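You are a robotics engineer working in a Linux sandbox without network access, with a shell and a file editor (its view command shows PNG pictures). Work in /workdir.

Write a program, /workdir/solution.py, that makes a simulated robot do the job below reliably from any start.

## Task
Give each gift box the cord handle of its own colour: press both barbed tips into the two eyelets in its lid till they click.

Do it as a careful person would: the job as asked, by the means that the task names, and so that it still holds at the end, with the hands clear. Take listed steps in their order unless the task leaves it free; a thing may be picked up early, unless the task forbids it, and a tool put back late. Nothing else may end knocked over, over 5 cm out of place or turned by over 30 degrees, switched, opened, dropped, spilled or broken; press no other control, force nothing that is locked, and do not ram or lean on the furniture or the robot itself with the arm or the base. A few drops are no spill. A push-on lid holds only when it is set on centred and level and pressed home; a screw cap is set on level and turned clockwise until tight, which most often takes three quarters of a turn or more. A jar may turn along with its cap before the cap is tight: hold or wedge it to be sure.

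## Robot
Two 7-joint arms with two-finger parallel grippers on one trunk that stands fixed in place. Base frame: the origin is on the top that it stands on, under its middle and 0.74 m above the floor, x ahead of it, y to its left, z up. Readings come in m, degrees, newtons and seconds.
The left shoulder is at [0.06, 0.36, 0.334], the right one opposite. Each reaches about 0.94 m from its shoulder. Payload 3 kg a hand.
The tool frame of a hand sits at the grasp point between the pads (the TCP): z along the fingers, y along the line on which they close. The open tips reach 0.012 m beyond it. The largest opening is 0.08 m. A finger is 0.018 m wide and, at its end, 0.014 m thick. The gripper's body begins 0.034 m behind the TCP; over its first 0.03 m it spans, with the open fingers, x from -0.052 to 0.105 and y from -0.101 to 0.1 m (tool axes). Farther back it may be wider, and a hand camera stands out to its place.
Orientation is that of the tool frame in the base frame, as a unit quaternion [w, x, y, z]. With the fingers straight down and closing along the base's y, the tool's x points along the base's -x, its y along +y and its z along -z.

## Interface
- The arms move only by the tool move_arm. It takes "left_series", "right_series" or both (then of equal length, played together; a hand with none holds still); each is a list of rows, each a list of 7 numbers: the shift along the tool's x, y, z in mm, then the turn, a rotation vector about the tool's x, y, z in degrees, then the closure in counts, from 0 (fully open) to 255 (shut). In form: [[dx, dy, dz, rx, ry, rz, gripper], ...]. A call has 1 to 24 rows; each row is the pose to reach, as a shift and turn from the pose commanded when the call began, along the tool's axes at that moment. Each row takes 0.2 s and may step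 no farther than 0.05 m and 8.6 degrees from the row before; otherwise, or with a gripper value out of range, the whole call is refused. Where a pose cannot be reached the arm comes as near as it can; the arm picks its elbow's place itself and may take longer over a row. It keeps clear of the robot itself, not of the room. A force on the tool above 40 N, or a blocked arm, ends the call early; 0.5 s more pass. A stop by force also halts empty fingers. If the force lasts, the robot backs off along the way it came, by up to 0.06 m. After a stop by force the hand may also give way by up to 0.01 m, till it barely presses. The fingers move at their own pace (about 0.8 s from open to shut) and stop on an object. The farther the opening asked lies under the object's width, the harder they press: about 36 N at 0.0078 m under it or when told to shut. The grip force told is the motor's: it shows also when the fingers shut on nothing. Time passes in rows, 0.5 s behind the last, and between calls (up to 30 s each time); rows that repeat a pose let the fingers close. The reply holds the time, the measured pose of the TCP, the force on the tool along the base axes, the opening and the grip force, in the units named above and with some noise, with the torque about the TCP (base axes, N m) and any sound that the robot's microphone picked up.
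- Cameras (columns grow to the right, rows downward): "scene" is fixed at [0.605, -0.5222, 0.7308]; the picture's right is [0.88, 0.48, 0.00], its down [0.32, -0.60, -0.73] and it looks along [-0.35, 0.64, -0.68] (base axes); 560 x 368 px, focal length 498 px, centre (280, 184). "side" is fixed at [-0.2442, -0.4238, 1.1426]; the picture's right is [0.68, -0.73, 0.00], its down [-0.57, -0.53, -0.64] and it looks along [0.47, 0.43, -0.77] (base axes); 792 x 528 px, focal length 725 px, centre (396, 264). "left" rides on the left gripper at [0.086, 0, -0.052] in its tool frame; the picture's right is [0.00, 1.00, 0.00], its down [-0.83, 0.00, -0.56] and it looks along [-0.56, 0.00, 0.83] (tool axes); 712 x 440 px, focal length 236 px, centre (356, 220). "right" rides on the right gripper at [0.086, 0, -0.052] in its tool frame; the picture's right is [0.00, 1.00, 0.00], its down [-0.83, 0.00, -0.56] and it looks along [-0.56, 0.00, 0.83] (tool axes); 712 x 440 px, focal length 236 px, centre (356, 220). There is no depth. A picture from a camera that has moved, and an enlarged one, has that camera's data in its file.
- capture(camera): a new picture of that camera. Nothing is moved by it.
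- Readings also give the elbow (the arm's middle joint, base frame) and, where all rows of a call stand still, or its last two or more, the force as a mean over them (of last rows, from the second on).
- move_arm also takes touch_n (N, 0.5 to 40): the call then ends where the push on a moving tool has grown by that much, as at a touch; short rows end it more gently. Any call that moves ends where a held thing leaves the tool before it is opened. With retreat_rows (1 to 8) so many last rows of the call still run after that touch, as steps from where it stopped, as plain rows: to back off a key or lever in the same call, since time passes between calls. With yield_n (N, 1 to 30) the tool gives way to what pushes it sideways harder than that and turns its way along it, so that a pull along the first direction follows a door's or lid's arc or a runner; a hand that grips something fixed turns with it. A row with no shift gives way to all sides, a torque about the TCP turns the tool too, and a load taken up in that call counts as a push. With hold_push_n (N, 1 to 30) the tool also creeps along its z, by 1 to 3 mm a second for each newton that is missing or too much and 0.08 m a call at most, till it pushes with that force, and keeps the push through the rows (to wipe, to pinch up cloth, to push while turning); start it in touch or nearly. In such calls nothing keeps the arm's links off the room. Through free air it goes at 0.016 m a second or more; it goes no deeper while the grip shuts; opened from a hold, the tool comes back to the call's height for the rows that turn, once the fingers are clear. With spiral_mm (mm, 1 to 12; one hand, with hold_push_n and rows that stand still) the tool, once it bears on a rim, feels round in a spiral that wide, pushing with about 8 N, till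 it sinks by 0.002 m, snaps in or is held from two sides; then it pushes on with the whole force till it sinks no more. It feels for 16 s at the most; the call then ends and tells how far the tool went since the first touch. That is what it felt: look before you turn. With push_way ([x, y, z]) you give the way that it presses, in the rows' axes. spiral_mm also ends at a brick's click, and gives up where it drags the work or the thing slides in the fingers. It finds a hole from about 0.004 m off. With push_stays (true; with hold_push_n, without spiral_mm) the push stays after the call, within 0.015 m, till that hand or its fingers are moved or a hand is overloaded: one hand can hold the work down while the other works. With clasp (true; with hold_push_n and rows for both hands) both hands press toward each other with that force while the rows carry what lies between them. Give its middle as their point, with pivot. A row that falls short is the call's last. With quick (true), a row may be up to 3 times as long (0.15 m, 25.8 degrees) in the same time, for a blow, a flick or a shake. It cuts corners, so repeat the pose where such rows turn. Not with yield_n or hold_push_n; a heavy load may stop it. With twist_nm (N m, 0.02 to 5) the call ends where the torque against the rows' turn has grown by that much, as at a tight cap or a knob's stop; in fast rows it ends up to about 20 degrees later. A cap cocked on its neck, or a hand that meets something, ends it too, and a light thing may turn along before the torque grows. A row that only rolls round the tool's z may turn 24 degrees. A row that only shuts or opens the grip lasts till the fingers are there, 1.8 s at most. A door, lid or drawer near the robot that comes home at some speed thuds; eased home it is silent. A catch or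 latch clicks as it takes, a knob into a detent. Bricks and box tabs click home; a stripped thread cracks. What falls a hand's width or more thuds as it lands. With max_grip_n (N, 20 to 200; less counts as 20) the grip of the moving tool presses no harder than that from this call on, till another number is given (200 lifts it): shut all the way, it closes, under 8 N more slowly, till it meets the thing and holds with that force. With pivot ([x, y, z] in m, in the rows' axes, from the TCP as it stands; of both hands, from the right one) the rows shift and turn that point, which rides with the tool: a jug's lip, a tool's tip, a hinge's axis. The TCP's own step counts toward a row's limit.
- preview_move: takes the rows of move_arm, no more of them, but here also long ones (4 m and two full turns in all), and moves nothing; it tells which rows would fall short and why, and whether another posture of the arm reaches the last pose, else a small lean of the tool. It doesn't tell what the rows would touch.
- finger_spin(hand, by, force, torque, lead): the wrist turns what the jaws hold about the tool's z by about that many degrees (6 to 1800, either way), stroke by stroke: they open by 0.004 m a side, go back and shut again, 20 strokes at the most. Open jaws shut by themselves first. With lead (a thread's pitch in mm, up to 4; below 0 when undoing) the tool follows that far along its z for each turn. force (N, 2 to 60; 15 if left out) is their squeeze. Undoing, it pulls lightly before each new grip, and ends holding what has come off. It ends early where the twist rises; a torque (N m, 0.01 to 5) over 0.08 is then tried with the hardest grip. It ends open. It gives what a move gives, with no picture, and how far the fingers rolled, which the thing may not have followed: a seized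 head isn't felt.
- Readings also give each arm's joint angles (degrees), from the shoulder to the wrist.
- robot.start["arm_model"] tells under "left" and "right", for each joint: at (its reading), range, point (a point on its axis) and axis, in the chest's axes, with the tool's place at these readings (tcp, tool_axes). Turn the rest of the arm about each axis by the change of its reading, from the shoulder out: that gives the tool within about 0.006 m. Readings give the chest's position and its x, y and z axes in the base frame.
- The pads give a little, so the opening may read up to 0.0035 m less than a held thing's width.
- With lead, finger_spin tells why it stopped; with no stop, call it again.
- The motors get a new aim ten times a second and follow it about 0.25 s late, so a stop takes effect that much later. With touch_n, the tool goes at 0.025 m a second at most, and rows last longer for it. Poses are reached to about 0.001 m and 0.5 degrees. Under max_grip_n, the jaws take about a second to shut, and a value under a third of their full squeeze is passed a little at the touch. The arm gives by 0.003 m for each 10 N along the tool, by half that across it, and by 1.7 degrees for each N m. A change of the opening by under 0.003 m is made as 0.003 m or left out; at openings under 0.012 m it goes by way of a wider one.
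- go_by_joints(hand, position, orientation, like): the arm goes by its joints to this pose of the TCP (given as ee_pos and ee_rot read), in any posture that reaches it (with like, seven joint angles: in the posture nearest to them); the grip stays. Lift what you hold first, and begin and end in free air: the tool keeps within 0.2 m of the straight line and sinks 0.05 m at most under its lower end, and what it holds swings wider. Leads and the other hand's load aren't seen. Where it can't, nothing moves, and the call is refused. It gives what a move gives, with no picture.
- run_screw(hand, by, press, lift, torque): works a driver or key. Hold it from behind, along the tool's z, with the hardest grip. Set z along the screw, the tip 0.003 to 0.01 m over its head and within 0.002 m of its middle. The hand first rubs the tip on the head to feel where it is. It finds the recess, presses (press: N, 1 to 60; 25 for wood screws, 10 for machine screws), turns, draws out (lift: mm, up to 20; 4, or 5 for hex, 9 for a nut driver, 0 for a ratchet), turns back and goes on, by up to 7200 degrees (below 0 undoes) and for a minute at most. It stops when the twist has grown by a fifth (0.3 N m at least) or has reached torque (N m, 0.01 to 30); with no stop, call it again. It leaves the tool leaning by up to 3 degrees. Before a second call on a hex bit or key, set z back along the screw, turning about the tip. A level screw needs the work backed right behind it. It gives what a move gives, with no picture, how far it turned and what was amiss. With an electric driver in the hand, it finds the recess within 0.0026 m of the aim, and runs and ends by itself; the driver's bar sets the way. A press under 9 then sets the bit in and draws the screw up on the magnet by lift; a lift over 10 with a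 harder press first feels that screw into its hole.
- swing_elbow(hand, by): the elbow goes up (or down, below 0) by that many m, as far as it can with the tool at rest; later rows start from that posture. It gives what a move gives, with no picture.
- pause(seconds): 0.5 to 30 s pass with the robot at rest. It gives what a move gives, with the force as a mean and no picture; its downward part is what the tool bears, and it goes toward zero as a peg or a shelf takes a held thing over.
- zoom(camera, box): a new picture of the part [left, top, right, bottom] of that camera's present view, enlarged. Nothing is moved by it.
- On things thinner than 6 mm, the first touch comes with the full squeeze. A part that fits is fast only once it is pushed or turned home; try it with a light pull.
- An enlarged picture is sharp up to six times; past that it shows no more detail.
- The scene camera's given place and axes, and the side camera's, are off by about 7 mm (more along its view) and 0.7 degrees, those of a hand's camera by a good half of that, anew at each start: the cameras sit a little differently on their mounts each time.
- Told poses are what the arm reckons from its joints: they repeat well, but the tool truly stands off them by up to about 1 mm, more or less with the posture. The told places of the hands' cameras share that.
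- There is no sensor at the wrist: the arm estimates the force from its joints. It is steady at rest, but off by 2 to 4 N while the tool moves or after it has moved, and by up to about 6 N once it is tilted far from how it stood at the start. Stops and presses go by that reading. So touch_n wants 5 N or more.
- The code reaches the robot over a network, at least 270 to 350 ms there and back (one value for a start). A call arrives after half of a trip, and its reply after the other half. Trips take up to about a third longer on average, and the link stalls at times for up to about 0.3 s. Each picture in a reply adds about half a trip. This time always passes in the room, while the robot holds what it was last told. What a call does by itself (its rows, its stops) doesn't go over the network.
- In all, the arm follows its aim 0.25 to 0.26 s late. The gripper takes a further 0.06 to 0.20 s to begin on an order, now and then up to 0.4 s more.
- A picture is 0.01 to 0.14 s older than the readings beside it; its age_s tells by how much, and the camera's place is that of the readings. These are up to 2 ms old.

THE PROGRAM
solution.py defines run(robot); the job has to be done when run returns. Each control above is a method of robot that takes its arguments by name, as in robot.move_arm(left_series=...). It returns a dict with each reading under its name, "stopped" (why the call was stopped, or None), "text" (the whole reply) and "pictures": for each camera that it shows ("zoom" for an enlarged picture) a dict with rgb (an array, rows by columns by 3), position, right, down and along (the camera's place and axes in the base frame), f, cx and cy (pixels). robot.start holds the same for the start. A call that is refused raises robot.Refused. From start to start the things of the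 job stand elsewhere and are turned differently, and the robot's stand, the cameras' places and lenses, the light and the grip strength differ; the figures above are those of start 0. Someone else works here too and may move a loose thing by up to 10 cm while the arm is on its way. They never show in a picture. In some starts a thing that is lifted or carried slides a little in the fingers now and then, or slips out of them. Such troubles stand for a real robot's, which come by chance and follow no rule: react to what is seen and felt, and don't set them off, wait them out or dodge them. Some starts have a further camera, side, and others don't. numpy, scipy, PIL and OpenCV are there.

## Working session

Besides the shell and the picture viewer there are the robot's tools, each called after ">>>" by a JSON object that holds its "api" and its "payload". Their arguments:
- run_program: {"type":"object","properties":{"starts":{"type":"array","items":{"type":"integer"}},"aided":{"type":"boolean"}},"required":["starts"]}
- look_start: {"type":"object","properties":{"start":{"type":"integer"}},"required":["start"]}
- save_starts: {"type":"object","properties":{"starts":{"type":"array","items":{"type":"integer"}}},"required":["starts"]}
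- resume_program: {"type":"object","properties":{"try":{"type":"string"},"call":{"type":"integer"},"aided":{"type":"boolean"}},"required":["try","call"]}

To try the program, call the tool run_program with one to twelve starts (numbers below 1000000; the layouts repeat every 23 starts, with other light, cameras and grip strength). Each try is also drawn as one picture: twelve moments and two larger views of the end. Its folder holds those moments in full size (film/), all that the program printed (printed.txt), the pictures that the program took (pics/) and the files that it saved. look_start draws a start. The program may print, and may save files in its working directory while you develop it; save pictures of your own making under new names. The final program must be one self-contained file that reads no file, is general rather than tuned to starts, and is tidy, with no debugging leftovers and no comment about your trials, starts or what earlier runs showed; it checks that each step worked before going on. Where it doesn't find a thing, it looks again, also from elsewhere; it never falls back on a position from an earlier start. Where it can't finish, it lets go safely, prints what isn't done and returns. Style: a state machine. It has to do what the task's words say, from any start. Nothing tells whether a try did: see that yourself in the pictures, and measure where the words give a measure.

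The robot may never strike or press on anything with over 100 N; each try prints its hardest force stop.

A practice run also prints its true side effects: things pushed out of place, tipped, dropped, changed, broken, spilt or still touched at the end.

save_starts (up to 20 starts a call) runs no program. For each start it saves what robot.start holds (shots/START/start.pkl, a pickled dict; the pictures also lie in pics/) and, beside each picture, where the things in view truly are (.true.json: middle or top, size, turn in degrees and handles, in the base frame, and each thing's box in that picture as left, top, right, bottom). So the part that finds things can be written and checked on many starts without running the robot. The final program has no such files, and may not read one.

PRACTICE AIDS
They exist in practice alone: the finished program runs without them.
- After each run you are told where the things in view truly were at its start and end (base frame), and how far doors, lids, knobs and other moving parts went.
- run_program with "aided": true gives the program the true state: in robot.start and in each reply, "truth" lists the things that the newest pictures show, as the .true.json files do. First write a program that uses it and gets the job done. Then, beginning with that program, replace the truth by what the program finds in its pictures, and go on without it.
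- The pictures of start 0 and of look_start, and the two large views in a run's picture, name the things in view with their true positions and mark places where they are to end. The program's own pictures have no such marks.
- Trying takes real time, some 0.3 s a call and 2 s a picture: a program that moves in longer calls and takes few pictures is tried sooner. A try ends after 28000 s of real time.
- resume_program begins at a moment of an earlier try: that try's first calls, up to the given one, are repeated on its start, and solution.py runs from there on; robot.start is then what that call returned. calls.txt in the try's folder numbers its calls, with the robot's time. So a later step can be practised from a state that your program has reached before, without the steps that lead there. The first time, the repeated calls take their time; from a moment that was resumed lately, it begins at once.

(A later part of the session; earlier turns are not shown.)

```bash
cd /workdir && sed -n 420,460p src/e_job.py; cat src/c_arm.py
```

```text
            arm.follow([backed_off(arm.pose)], stride=0.015)
        self.rise(0.2)
        return self.survey

    def recover(self):
        """After a step that broke off: put down what is held and look at everything anew."""
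        if not self.world.boxes:
            return self.find_boxes
        return self.put_away if self.arm.holds else self.let_go

    def finish(self):
        """Take the hands out of the way."""
        for self.arm in (self.arm, *self.arms):
            self.park()
        return None

    def report(self):
        if not self.world.boxes:
            print("Not done: no gift box was found.")
        for box in self.world.boxes:
            if box.empty:
                print(f"Not done: {len(box.empty)} of 2 tips aren't in the box at {box.middle[:2].round(2)}.")


def run(robot):
    job = Job(robot)
    state, fallbacks = job.start, [job.finish, job.let_go] + [job.recover] * MOST_FAULTS
    while state:
        try:
            state = state()
        except Exception as fault:
            print(f"The step {state.__name__} broke off: {fault}")
            state = fallbacks.pop() if fallbacks else None
    job.report()


# ---------------------------------------------------------------- the arms

class Chain:
    """An arm's kinematics, for many postures at once."""

    def __init__(self, model, chest):
        self.rest = np.array(model["at"])
        self.low, self.high = np.array(model["range"]).T
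        self.points = np.array(model["point"]) + chest
        self.axes = unit(np.array(model["axis"]))
        crosses = [np.cross(np.eye(3), axis) for axis in self.axes]
        self.terms = [np.c_[cross, cross @ cross, *line] for cross, *line in zip(crosses, self.points, self.axes)]
        self.tcp = np.array(model["tcp"]) + chest
        self.tool = np.array(model["tool_axes"]).T

    def forward(self, joints):
        """The tool's places and axes, and each joint's point and axis."""
        count = len(joints)
        turn, shift = np.eye(3)[..., None].repeat(count, 2), np.zeros((3, count))
        points, axes = np.zeros((7, 3, count)), np.zeros((7, 3, count))
        for i, angle in enumerate(np.radians(joints - self.rest).T):
            terms = self.terms[i].T @ turn
            points[i], axes[i] = terms[:, 6] + shift, terms[:, 7]
            turn = turn + np.sin(angle) * terms[:, :3] + (1 - np.cos(angle)) * terms[:, 3:6]
            shift = points[i] - self.points[i] @ turn
        return [np.moveaxis(part, -1, 0) for part in (self.tcp @ turn + shift, self.tool.T @ turn, points, axes)]

    def seeds(self, place, turn):
        """First guesses for each tool pose, with the elbow and the wrist in several postures."""
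        postures = np.array([(swing, 30, -0.7 * swing, 130, wrist, 30, 0)
                             for swing in range(-56, 89, 8) for wrist in (-120, 0, 120)], float)
        joints = np.tile(postures, (len(place), 1))
        place, turn = np.repeat(place, len(postures), 0), np.repeat(turn, len(postures), 0)
        reach = place - 0.2 * turn[:, :, 2] - self.points[0]
        joints[:, 0] += np.degrees(np.arctan2(reach[:, 1], reach[:, 0])) * self.axes[0, 2]
        _, tool, _, axes = self.forward(joints)
        rest = tool.transpose(0, 2, 1) @ turn
        roll = np.arctan2(rest[:, 1, 0] - rest[:, 0, 1], rest[:, 0, 0] + rest[:, 1, 1])
        joints[:, 6] += np.degrees(roll) * np.sign((axes[:, 6] * tool[:, :, 2]).sum(1))
        return joints, len(postures)

    def solve(self, place, turn, joints, rounds=7, fresh=False, lever=0.3):
        """Joint angles near the given ones, and how far each is inside its range (below 0: no solution).

        A fresh guess first keeps its shoulder's swing, then gives it up to get off the joints' limits.
        The lever weighs the tool's turn against its place.
        """
        middle, span = (self.low + self.high) / 2, (self.high - self.low) / 2
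        for left in range(18 if fresh else rounds, 0, -1):
            at, tool, points, axes = self.forward(joints)
            error = np.c_[place - at, lever * spin_of(turn @ tool.transpose(0, 2, 1))]
            slope = np.concatenate([np.cross(axes, at[:, None] - points), lever * axes], 2)
            wish = np.zeros_like(joints)
            if left > 9:
                slope[:, 0] = 0.0
            elif fresh and left > 2:
                joints = middle + wrap(joints - middle)
                wish = np.radians(np.sign(middle - joints) * np.clip(np.abs(joints - middle) - span + 16, 0, 16))
            error_left = error - np.einsum("nj,njk->nk", wish, slope)
            inner = slope.transpose(0, 2, 1) @ slope + 1e-4 * np.eye(6)
            step = wish + (slope @ np.linalg.solve(inner, error_left[..., None]))[..., 0]
            joints = joints + np.degrees(step * np.minimum(1.0, 0.6 / (np.abs(step).max(1, keepdims=True) + 1e-9)))
        return joints, np.where(length(error)[:, None] < 0.002, span - np.abs(joints - middle), -99.0)

    def link_spheres(self, joints):
        """The elbow, the forearm and the wrist as spheres' middles."""
        points, axes = self.forward(joints)[2:]
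        share = np.linspace(0.0, 1.0, 6)[:, None]
        elbow, across = points[:, 3, None], 0.05 * axes[:, 3, None]
        forearm = elbow * (1 - share) + points[:, 5, None] * share
        return np.concatenate([elbow + across, elbow - across, forearm], 1)

    def parked_line(self):
        """A line through the parked arm, from its foot to its hand."""
        place, _, points, _ = self.forward(PARK_JOINTS[None])
        return [points[0, 0] * LEVEL, points[0, 0], points[0, 2], points[0, 5], place[0] + 0.05 * UP]


class Arm:
    """One arm: its readings, its moves and its camera."""

    def __init__(self, robot, side):
        self.robot, self.side = robot, side
        self.chain = Chain(robot.start["arm_model"][side], np.array(robot.start["chest position"]))
        self.neighbour = [point * [1, -1, 1] for point in self.chain.parked_line()]
        self.reply = robot.start
        self.closure = 0.0
        self.mount = np.zeros(6)
        self.parked = False
        lens = robot.start["pictures"][side]
        self.focal, self.picture_size = lens["f"], np.array(lens["rgb"].shape[1::-1])

    def read(self, name):
        return np.array(self.reply[f"{self.side}_{name}"], float)

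    @property
    def place(self):
        return self.read("ee_pos")

    @property
    def turn(self):
        return Rotation.from_quat(np.roll(self.read("ee_rot"), -1)).as_matrix()

    @property
    def joints(self):
        return self.read("joint angles")

    @property
    def pose(self):
        turn = self.turn
        angle = bearing(turn[:, 1]) - 90.0
        return np.r_[self.place, angle, np.degrees(np.arctan2(turn[:, 2] @ heading(angle), -turn[2, 2]))]

    @property
    def holds(self):
        """Whether the fingers are shut on something as thick as a tip."""
        return self.closure > 250 and 0.008 < self.read("gripper_width") < 0.015

    def send(self, rows, **options):
        self.reply = self.robot.move_arm(**{f"{self.side}_series": rows}, **options)
        return not self.reply["stopped"]

    def row(self, origin, place, turn):
        shift = origin[1].T @ (place - origin[0]) * 1000
        spin = Rotation.from_matrix(origin[1].T @ turn).as_rotvec(degrees=True)
        return [*map(float, shift), *map(float, spin), self.closure]

    def steps(self, poses, stride, swing):
        """Tool frames from here through the poses, no more than a stride and a swing apart."""
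        steps = [(self.place, self.turn)]
        for place, turn in zip(*frames(poses)):
            last_place, last_turn = steps[-1]
            spin = Rotation.from_matrix(last_turn.T @ turn).as_rotvec(degrees=True)
            count = int(max(np.linalg.norm(place - last_place) / stride, np.linalg.norm(spin) / swing)) + 1
            steps += [(last_place + (place - last_place) * share,
                       last_turn @ Rotation.from_rotvec(spin * share, degrees=True).as_matrix())
                      for share in np.arange(1, count + 1) / count]
        return steps

    def reaches(self, poses):
        """Whether the robot expects to get through these poses from its present posture."""
        steps = self.steps(poses, 0.25, 30.0)
        rows = [self.row(steps[0], *step) for step in steps[1:25]]
        return "short" not in self.robot.preview_move(**{f"{self.side}_series": rows})["text"]

    def follow(self, poses, stride=0.035, **options):
        """Go through the poses in straight lines; tell whether the last one was reached."""
        steps = self.steps(poses, stride, 7.5)
        for first in range(0, len(steps) - 1, 22):
            if not self.send([self.row(steps[first], *step) for step in steps[first + 1:first + 23]], **options):
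                return False
        return self.is_at(*steps[-1])

    def is_at(self, place, turn):
        off = Rotation.from_matrix(self.turn.T @ turn).magnitude()
        return np.linalg.norm(self.place - place) < 0.005 and np.degrees(off) < 3.0

    def nudge(self, shift, **options):
        """Shift the commanded pose by a short step in base axes."""
        row = self.row((np.zeros(3), self.turn), np.asarray(shift, float), self.turn)
        return self.send([row, row], **options)

    def set_opening(self, width):
        self.closure = float(255 * (1 - width / 0.08))

    def grip(self, width):
        self.set_opening(width)
        self.send([[0, 0, 0, 0, 0, 0, self.closure]] * 3)

    def swing_to(self, joints, splits=2):
        """Go to a posture by the joints, in shorter legs if need be; tell whether that worked."""
        place, turn = (part[0] for part in self.chain.forward(joints[None])[:2])
        quaternion = np.roll(Rotation.from_matrix(turn).as_quat(), 1)
        try:
            self.reply = self.robot.go_by_joints(hand=self.side, position=place.tolist(),
                                                 orientation=quaternion.tolist(), like=joints.tolist())
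        except self.robot.Refused:
            return splits > 0 and all(self.swing_to(stop, splits - 1) for stop in ((self.joints + joints) / 2, joints))
        return self.is_at(place, turn) and not self.reply["stopped"]

    def from_camera(self, point):
        return CAMERA_AXES.T @ (self.turn.T @ (point - self.place) - CAMERA_AT)

    def sees(self, point):
        """Whether a point is in the part of the camera's picture that the fingers leave free."""
        right, down, along = self.from_camera(point)
        return abs(right) < 1.35 * along and -0.85 * along < down < 0.05 * along

    def look(self, target=None, radius=None):
        """A picture from the hand's camera: all of it, or enlarged about a target."""
        if target is None:
            return View(self.robot.capture(camera=self.side)["pictures"][self.side], self.mount)
        seen = self.from_camera(target)
        depth, size = max(seen[2], 0.02), self.picture_size
        half = size / size[1] * np.clip(self.focal * radius / depth, size[1] / 12, size[1] / 2)
        middle = np.clip(size / 2 + self.focal * seen[:2] / depth, half, size - half)
        box = np.round(np.r_[middle - half, middle + half]).astype(int).tolist()
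        return View(self.robot.zoom(camera=self.side, box=box)["pictures"]["zoom"], self.mount)
```

```bash
cd /workdir && cat src/d_world.py
```

```text
# ---------------------------------------------------------------- the table and what is on it

@dataclass(eq=False)
class Box:
    hue: float
    middle: np.ndarray
    angle: float
    seated: list = field(default_factory=lambda: [False, False])
    mishaps: int = 0

    @property
    def empty(self):
        return [which for which in (0, 1) if not self.seated[which]]

    @property
    def anchor(self):
        """Where the cord leaves the tip that is in, or None."""
        return self.eyelet(self.seated.index(True)) + SLEEVE_LENGTH * UP if any(self.seated) else None

    def eyelet(self, which):
        return self.middle + (which - 0.5) * EYELET_GAP * heading(self.angle)

    def corners(self):
        axes = np.array([heading(self.angle), heading(self.angle + 90.0), UP])
        return self.middle * [1, 1, 0.5] + (np.array(list(product((-1, 1), repeat=3))) * BOX_HALF) @ axes


@dataclass(eq=False)
class Tip:
    """A tip that lies flat: the middle of its sleeve's front face and its barb's heading.

    It is covered when another handle lies across its cord.
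    """
    box: Box
    front: np.ndarray
    angle: float
    score: float = 0.0
    covered: bool = False

    @property
    def middle(self):
        return self.front - SLEEVE_LENGTH / 2 * heading(self.angle)

    def is_apart_from(self, other):
        return np.linalg.norm(self.middle - other.middle) > 0.011


@dataclass(eq=False)
class Hold:
    """A tip in the fingers: its nose in the tool frame, and its slant from the tool's x toward the tool's z."""
    nose: np.ndarray
    slant: float
    is_seen: bool = True

    @classmethod
    def of(cls, tip, place, turn):
        axis = heading(tip.angle) @ turn
        nose = (tip.front + BARB_LENGTH * heading(tip.angle) - place) @ turn
        return cls(nose * [1, 0, 1], bearing(axis[::2]))

    @property
    def axis(self):
        return heading(self.slant)[[0, 2, 1]]

    @property
    def middle(self):
        return self.nose - TIP_LENGTH / 2 * self.axis

    @property
    def is_fit_to_press(self):
        """Whether the tip slants so that the hand can set it upright, and stands out far enough."""
        return 27.0 < self.slant < 62.0 and self.nose @ self.axis > 0.026

    def is_like(self, other):
        return length(self.nose - other.nose) < 0.0013 and abs(self.slant - other.slant) < 3.0

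    def upright(self, place, angle):
        """The hand's pose that has the nose at a place, pointing down."""
        return pose_with(self.nose, place, angle, 90.0 - self.slant)


class World:
    """What the arms have to keep clear of."""

    def __init__(self):
        self.boxes = []
        self.tips = []
        self.cords = {}
        self.chart_foot = 0.52

    def distance(self, points, arm=None):
        """From points to the nearest thing on the table or round it; for an arm, the other arm is one of them."""
        x, y, z = np.moveaxis(points, -1, 0)
        behind = x - self.chart_foot
        gaps = [np.maximum(0.486 * z - 0.874 * behind, z - 0.235), 0.19 - behind, 0.56 - np.abs(y),
                rod_distance(points, (0, 0, 0), (0, 0, 0.04), 0.06),
                block_distance(points, (-0.015, 0, 0.1), 0.0, (0.1, 0.035, 0.02)),
                rod_distance(points, *POLE)]
        if arm is not None:
            gaps += [rod_distance(points, *ends, 0.125) for ends in zip(arm.neighbour, arm.neighbour[1:])]
        for box in self.boxes:
            gaps.append(block_distance(points, box.middle * [1, 1, 0.5], box.angle, BOX_HALF))
            gaps += [rod_distance(points, box.eyelet(which), box.eyelet(which) + 0.02 * UP, 0.007)
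                     for which in (0, 1) if box.seated[which]]
        return np.min(gaps, 0)

    def hand_cost(self, arm, place, turn, slack=0.0):
        """How tight it is for the hand at each tool pose; infinite where it would touch."""
        body = place[:, None] + HAND_BODY[:, :3] @ turn.transpose(0, 2, 1)
        fingers = place[:, None] + HAND_FINGERS[:, :3] @ turn.transpose(0, 2, 1)
        room = (np.minimum(self.distance(body, arm) + slack, body[..., 2] + 0.004) - HAND_BODY[:, 3]).min(1)
        return 2 * squeeze(room, 0.005, 0.025) + squeeze(self.distance(fingers).min(1) + slack / 3, 0.001, 0.004)

    def cord_gap(self, start, end, boxes):
        """How far from a line on the table the handles of these boxes keep, but for a few specks."""
        places = np.vstack([np.ones((6, 3))] + [self.cords[box] for box in boxes if box in self.cords])
        return np.partition(rod_distance(places * LEVEL, start * LEVEL, end * LEVEL, 0.0), 5)[5]

    def tangle(self, start, end, box):
        """How likely this box's handle is to catch another when laid along a line: from 0 to 1."""
        gap = self.cord_gap(start, end, [other for other in self.boxes if other is not box])
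        return float(np.clip((0.06 - gap) / 0.05, 0.0, 1.0) ** 2)

    def table_room(self, arms, start, end):
        """How far a line on the table keeps from the boxes, the chart and the robot."""
        places = np.linspace(start, end, 6) * LEVEL + 0.03 * UP
        return min(self.distance(places, arm).min() for arm in arms)

    def arm_cost(self, arm, joints, slack=0.0):
        """How tight it is for the arm in each posture; the elbow, whose place is unsure, shuns the cameras' pole."""
        links = arm.chain.link_spheres(joints)
        room = np.minimum(self.distance(links, arm), links[..., 2]).min(1) - LINK_RADIUS + slack
        from_pole = rod_distance(links, *POLE).min(1) - LINK_RADIUS + slack
        return squeeze(room, 0.005, 0.05) + 4.0 * squeeze(from_pole, 0.015, 0.06)


def squeeze(room, least, ample):
    """A cost that is nothing with ample room, 1 with the least, and infinite below that."""
    return np.where(room < least, np.inf, np.clip((ample - room) / (ample - least), 0.0, 1.0) ** 2)


# ---------------------------------------------------------------- planning

@dataclass(eq=False)
class Plan:
    """Poses for a hand to follow, with the arm's postures at the first and the last of them."""
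    cost: float
    arm: Arm
    poses: np.ndarray
    joints: tuple
    about: object = None

    def is_like(self, other):
        off = np.abs(self.poses[-1] - other.poses[-1])
        return self.arm is other.arm and off[:3].max() < 0.03 and np.abs(wrap(off[3:])).max() < 12.0


def easiest(plans):
    return sorted((plan for plan in plans if np.isfinite(plan.cost)), key=lambda plan: plan.cost)


def least_cost(plans):
    return min((plan.cost for plan in plans), default=np.inf)


def rehearse(world, arm, joints, paths, slack=0.0):
    """The strain on an arm that follows each path from a posture at its first pose.

    Near a limit of one of its joints, the elbow's apart, the robot swings the arm in ways that can't be foreseen.
    """
    strain = world.arm_cost(arm, joints, slack)
    for k in range(1, paths.shape[1]):
        change = paths[:, k] - paths[:, k - 1]
        change[:, 3] = wrap(change[:, 3])
        count = int((np.abs(change) / [0.07, 0.07, 0.07, 15.0, 15.0]).max()) + 1
        for step in range(1, count + 1):
            joints, margins = arm.chain.solve(*frames(paths[:, k - 1] + change * step / count), joints, rounds=4)
            margins = margins + 250.0 * slack
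            limits = squeeze(margins.min(1), 4.0, 22.0) + 3.0 * squeeze(np.delete(margins, 3, 1).min(1), 4.0, 16.0)
            strain = np.maximum(strain, limits + world.arm_cost(arm, joints, slack))
    return joints, strain


def rate(world, arm, options, key=0):
    """Plans for those options (path, cost of its own, what it is about) that the arm can follow, easiest first.

    The postures are sought at the pose numbered key.
    """
    if not options:
        return []
    paths = np.array([option[0] for option in options], float)
    place, turn = frames(paths)
    tight = np.zeros(len(paths))
    for k in sorted(range(paths.shape[1]), key=lambda k: abs(k - key)):
        free = np.isfinite(tight)
        tight[free] = np.maximum(tight[free], world.hand_cost(arm, place[free, k], turn[free, k]))
    index = np.flatnonzero(np.isfinite(tight))
    joints, count = arm.chain.seeds(place[index, key], turn[index, key])
    index = np.repeat(index, count)
    for k in range(key, -1, -1):
        joints, margins = arm.chain.solve(place[index, k], turn[index, k], joints, fresh=k == key)
        keep = np.flatnonzero(margins.min(1) > 4.0)
        keep = keep[np.unique(np.c_[index[keep], np.round(joints[keep] / 8.0)], return_index=True, axis=0)[1]]
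        index, joints = index[keep], joints[keep]
    if not len(index):
        return []
    last, strain = rehearse(world, arm, joints, paths[index])
    total = tight[index] + strain + (joints[:, 2] ** 2 + last[:, 2] ** 2) / 200.0 ** 2
    best = {(index[i], *np.round(joints[i, 4:] / 90.0)): i for i in np.argsort(-total)}
    return easiest(Plan(total[i] + options[n][1], arm, paths[n], (joints[i], last[i]), options[n][2])
                   for (n, *_), i in best.items())


def routes(world, arm, start, goal, load=None):
    """(cost, postures to go through) for the ways from one posture to another, easiest first.

    The load is the box whose handle is in the hand. It is carried low over the open table;
    where its cord is fast in the box, the hand stays near there and turns little.
    """
    anchor = load and load.anchor
    ends, turns = arm.chain.forward(np.array([start, goal]))[:2]
    cramped = np.isinf(world.hand_cost(arm, ends[:1], turns[:1]) + world.arm_cost(arm, start[None]))[0]
    ways = [[goal]]
    if anchor is None:
        ways += [[(start + goal) / 2 + [swing, -lift, 0, -lift / 2, 0, 0, 0], goal]
                 for lift, swing in product((15, 30), (0, -25, 25))] + [[PARK_JOINTS, goal]]
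    for count in (1, 2, 3):
        share = np.arange(1, count + 1)[:, None] / (count + 1)
        places = ends[0] + (ends[1] - ends[0]) * share + 0.02 * UP
        joints, margins = arm.chain.solve(places, turns[0], start + (goal - start) * share, lever=0.0)
        if margins.min() > 2.0:
            ways.append([*joints, goal])

    def cost(way):
        stops = [start, *way]
        joints = np.vstack([np.linspace(a, b, 24 // len(way) + 2)[1:] for a, b in zip(stops, stops[1:])])
        place, turn = arm.chain.forward(joints)[:2]
        tight = world.hand_cost(arm, place, turn) + world.arm_cost(arm, joints)
        escape = np.argmax(np.isfinite(tight)) if cramped else 0
        dip = max(ends[:, 2].min() - 0.02 - place[:, 2].min(), 0.0)
        total = tight[escape:].max() + 0.5 * escape + 30 * dip + 0.1 * len(way)
        if load is not None:
            total += 8 * np.maximum(place.max(0) - [load.middle[0], np.inf, CARRY_Z + 0.04], 0.0).sum()
        if anchor is not None:
            swing = length(spin_of(turn[:-1].transpose(0, 2, 1) @ turn[1:])).sum()
            total += squeeze(CORD_LENGTH - np.linalg.norm(place - anchor, axis=1).max(), 0.025, 0.05)
            total += (np.degrees(swing) / 180.0) ** 4
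        return float(total)

    return sorted((way for way in zip(map(cost, ways), ways) if np.isfinite(way[0])), key=lambda way: way[0])


def effort(start, goal):
    return float((((goal - start) / 250.0) ** 2).sum())


def reached_from(world, start, plans, load=None, count=6):
    """The easiest of the plans when the way to them from a posture is counted in."""
    plans = easiest(replace(plan, cost=plan.cost + effort(start, plan.joints[0])) for plan in plans)[:count]
    for plan in plans:
        ways = routes(world, plan.arm, start, plan.joints[0], load)
        plan.cost += ways[0][0] if ways else np.inf
    return easiest(plans)


def grasp_pose(tip, angle, tilt):
    """The pose that has the sleeve between the pads and the fingers' lowest edge just off the table."""
    slope = np.radians(abs(tilt))
    place = tip.front - GRIP_BACK * heading(tip.angle)
    return np.r_[place[:2], 0.001 + 0.012 * np.cos(slope) + 0.009 * np.sin(slope), angle, tilt]


def way_down(grasp, box):
    """Straight down to a grasp, from as high as the tip can be lifted again."""
    return [at_height(grasp, 0.14 if any(box.seated) else CARRY_Z), raised(grasp, 0.11), raised(grasp, 0.035), grasp]


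def way_in(hold, eyelet, angle):
    """From over the eyelet to the seat, and away along the fingers."""
    seat = hold.upright(eyelet - BARB_LENGTH * UP, angle)
    return [hold.upright(eyelet + HOVER * UP, angle), seat, backed_off(seat)]


def crowding(world, tip):
    """The cost of cords where the fingers close on a tip; another handle's may be lifted along."""
    place, side = tip.front - GRIP_BACK * heading(tip.angle), heading(tip.angle + 90.0)
    own = min(world.cord_gap(place + 0.02 * way, place + 0.026 * way, [tip.box]) for way in (side, -side))
    other = world.cord_gap(place - 0.024 * side, place + 0.024 * side, set(world.boxes) - {tip.box})
    return 1.5 * (own < 0.008) + 7.0 * (other < 0.014) + 4.0 * tip.covered


def usual_hold(slant):
    """How a tip sits in fingers that took it leaning toward its barb."""
    tip = Tip(None, SLEEVE_RADIUS * UP, 0.0)
    return Hold.of(tip, *frames(grasp_pose(tip, 180.0, -slant)))


def slant_cost(slant):
    return ((slant - SLANTS[0]) / 15.0) ** 2


def plan_takes(world, arm, tips, slant):
    """Plans for taking any of these tips with the fingers leaning toward the barb."""
    def has_room(tip):
        """At the steepest slant the hand's heel is too low to pass over another tip."""
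        heel = tip.front - HEEL_BACK * heading(tip.angle)
        return slant < max(SLANTS) or all(np.linalg.norm(other.middle - heel) > 0.04
                                          for other in world.tips if other.box is not tip.box)

    return rate(world, arm, [(way_down(grasp_pose(tip, tip.angle + 180.0, -slant), tip.box), slant_cost(slant), tip)
                             for tip in filter(has_room, tips)], key=3)


def plan_any_take(world, arm, tips, turns=(180.0, 0.0)):
    """Plans for taking a tip in whatever way there is room for; with the camera over its barb it can be regripped."""
    options = [(way_down(grasp_pose(tip, tip.angle + turn, tilt), tip.box), (tilt / 60.0) ** 2 + DETOUR_COST * (not turn), tip)
               for tip, turn, tilt in product(tips, turns, (-42, -28, -14, 0, 14, 24))]
    return rate(world, arm, options, key=3)


def plan_last_eyelet(world, arm, hold, box):
    """Plans for pressing a held tip into the eyelet that is left."""
    which, = box.empty
    eyelet = box.eyelet(which)
    to_first = bearing(box.middle - eyelet)
    options = [([hold.upright(eyelet + 0.08 * UP, angle)] + way_in(hold, eyelet, angle),
                float(abs(wrap(angle + 180.0 - to_first)) < 25.0), which) for angle in PRESS_HEADINGS]
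    return rate(world, arm, options, key=2)


def plan_first_eyelet(world, arm, hold, box, ways_out):
    """Plans for letting the hanging tip down on the table and going on from there to an eyelet in view."""
    seats = rate(world, arm, [(way_in(hold, box.eyelet(which), angle), 0.0, (which, angle))
                              for which, angle in product((0, 1), PRESS_HEADINGS)], key=1)
    seats, plans = sorted({seat.about for seat in seats}), []
    for swings in ((0.0,), (-35.0, 35.0), (-75.0, 75.0)):
        options = []
        for (which, out, cost), (there, angle), swing in product(ways_out, seats, swings):
            if which == there and abs(wrap(out - angle)) >= 75.0:
                last = way_in(hold, box.eyelet(which), angle)
                path = [np.r_[last[0][:2] + far * heading(out)[:2], z, angle + share * swing, last[0][4] - upright]
                        for far, z, upright, share in LAY_OUT_PATH]
                options.append((path + last, cost + abs(swing) / 100.0, which))
        plans += rate(world, arm, options, key=len(LAY_OUT_PATH) + 1)
        if least_cost(plans) < 4.0:
            break
    return easiest(plans)


def second_tip_costs(world, arms, tips):
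    """For places where the second tip of a box might lie: how hard it would be to take it at all, and to press it in."""
    any_way, direct = dict.fromkeys(tips, 10.0), dict.fromkeys(tips, 10.0)
    for arm in arms:
        for take in plan_any_take(world, arm, tips, turns=(180.0,)):
            any_way[take.about] = min(any_way[take.about], take.cost)
        for slant in SLANTS:
            presses = plan_last_eyelet(world, arm, usual_hold(slant), tips[0].box)
            for take, press in product(plan_takes(world, arm, tips, slant), presses):
                twist = (wrap(press.poses[0, 3] - take.poses[0, 3]) / 130.0) ** 4
                cost = take.cost + press.cost + effort(take.joints[0], press.joints[0]) + twist
                direct[take.about] = min(direct[take.about], cost)
    return np.array(list(any_way.values())), np.array(list(direct.values()))


def lay_outs(world, arms, box):
    """For a box without tips: (eyelet, heading from it, cost) for each good way to lay out the second tip."""
    found = []
    for which in (0, 1):
        tips = [Tip(box, (box.eyelet(which) + LAY_OUT * heading(out)) * LEVEL + SLEEVE_RADIUS * UP, out)
                for out in range(60, 301, 10)]
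        box.seated[which] = True
        any_way, direct = second_tip_costs(world, arms, tips)
        box.seated[which] = False
        costs = gaussian_filter1d(0.8 * any_way + 0.2 * direct, 1.0, mode="constant", cval=10.0) + 0.5 * direct.min()
        for tip, cost in zip(tips, costs):
            line = tip.front - 0.06 * heading(tip.angle), tip.front + 0.02 * heading(tip.angle)
            if world.table_room(arms, *line) > 0.025:
                found.append((which, tip.angle, cost + 6.0 * world.tangle(*line, box)))
    return sorted(found, key=lambda way: way[2])[:10]


def plan_presses(world, arms, box):
    """For each arm and slant: the plans for pressing the box's next tip in."""
    if any(box.seated):
        return {(arm, slant): plan_last_eyelet(world, arm, usual_hold(slant), box) for arm, slant in product(arms, SLANTS)}
    ways_out = lay_outs(world, arms, box)
    return {(arm, slant): plan_first_eyelet(world, arm, usual_hold(slant), box, ways_out)
            for arm, slant in product(arms, SLANTS)}


def onward_cost(world, joints, presses, box):
    """How hard it is to get from a posture to the best of these presses; only a tethered tip may have no way there."""
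    return least_cost(reached_from(world, joints, presses, box) if any(box.seated) else presses)


def plan_handle(world, arms, box, tips):
    """Plans for taking one of these tips, with what follows counted in: pressing it in, or else a regrip first."""
    plans, presses = [], plan_presses(world, arms, box)
    for arm in arms:
        for slant in SLANTS:
            plans += [replace(take, cost=take.cost + onward_cost(world, take.joints[0], presses[arm, slant], box))
                      for take in plan_takes(world, arm, tips, slant)[:3]]
        rest = min(20.0, *(least_cost(presses[arm, slant]) for slant in SLANTS)) + any(box.seated)
        plans += [replace(take, cost=take.cost + DETOUR_COST + rest) for take in plan_any_take(world, arm, tips)]
    return easiest(plans)


def free_spots(world, arms, box):
    """(cost, tip, where its cord comes from) for places where a box's tip can be laid."""
    def lying(place, angle):
        return Tip(box, place * LEVEL + SLEEVE_RADIUS * UP, angle)

    if any(box.seated):
        spots = [((turn / 90.0) ** 2, lying(box.anchor + (LAY_OUT - abs(turn) / 4000) * heading(out), out + turn),
                  box.anchor + 0.08 * heading(out))
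                 for out, turn in product(range(70, 291, 10), (0, 15, -15, 30, -30, 60, -60, 100, -100, 140, -140))]
    else:
        tips = [lying(np.array([x, y, 0.0]), angle) for x, y, angle in
                product((0.16, 0.22, 0.28, 0.34), np.arange(-0.4, 0.41, 0.08), range(0, 360, 30))]
        spots = [(0.3 * bool(bend), tip, tip.front - TRAIL * heading(tip.angle + bend))
                 for tip, bend in product(tips, (0, -50, 50))]
    return [(cost + 6.0 * world.tangle(source, tip.front, box), tip, source) for cost, tip, source in spots
            if world.table_room(arms, source, tip.front) > 0.025]


def plan_lay_down(world, arms, arm, hold, box, regrip):
    """Plans for laying the held tip flat, or with its barb a little up, and its cord drawn out behind it.

    Those that are about a tip end with a new grip on it, the others with the hand drawn back.
    """
    backward = hold.axis[0] < 0
    flat = -wrap(hold.slant - 180.0 * backward)
    tilts = {np.clip(flat - up, -50.0, 24.0): up / 15.0 for up in ((0.0,) if backward else (BARB_UP, 0.0))}
    gripped = hold.nose - (BARB_LENGTH + GRIP_BACK) * hold.axis
    stops = ((0.0, 0.12),) if any(box.seated) else ((1.0, 0.32), (1.0, 0.245), (0.45, 0.115))
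    spots, plans = free_spots(world, arms, box), []
    presses = plan_presses(world, arms, box) if regrip and not backward else {}
    for slant in [slant for slant in SLANTS if presses.get((arm, slant))] + [None] if spots else []:
        takes = [grasp_pose(tip, tip.angle + 180.0, -(slant or SLANTS[0])) for _, tip, _ in spots]
        tight = np.minimum(world.hand_cost(arm, *frames(takes)), np.inf if slant else 3.0)
        options = []
        for ((cost, tip, source), take, more), tilt in product(zip(spots, takes, tight), tilts):
            end = pose_with(gripped, take[:3] * LEVEL + SLEEVE_RADIUS * UP, take[3] - 180.0 * backward, tilt)
            end[2] = max(end[2], grasp_pose(tip, 0.0, tilt)[2]) + 0.001
            back = np.r_[(source - end[:3])[:2], 0.0, 0.0, 0.0]
            last = take if slant else backed_off(end)
            path = [at_height(end + share * back, z) for share, z in stops] + [raised(end, 0.025), end]
            options.append((path + [last, at_height(last, 0.14)], cost + more + tilts[tilt], tip if slant else None))
        options = sorted(options, key=lambda option: option[1])[:400]
        for plan in rate(world, arm, options, key=len(stops) + 2)[:8]:
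            onward = onward_cost(world, plan.joints[-1], presses[arm, slant], box) if slant else 20.0
            plans.append(replace(plan, cost=plan.cost + onward + slant_cost(slant or SLANTS[0])))
    return easiest(plans)


def plan_put_back(world, arm, grasp, box):
    """Plans for putting the held tip back where it was taken."""
    return rate(world, arm, [(way_down(grasp, box) + [raised(grasp, 0.035), raised(grasp, 0.11)], 40.0, None)], key=3)
```

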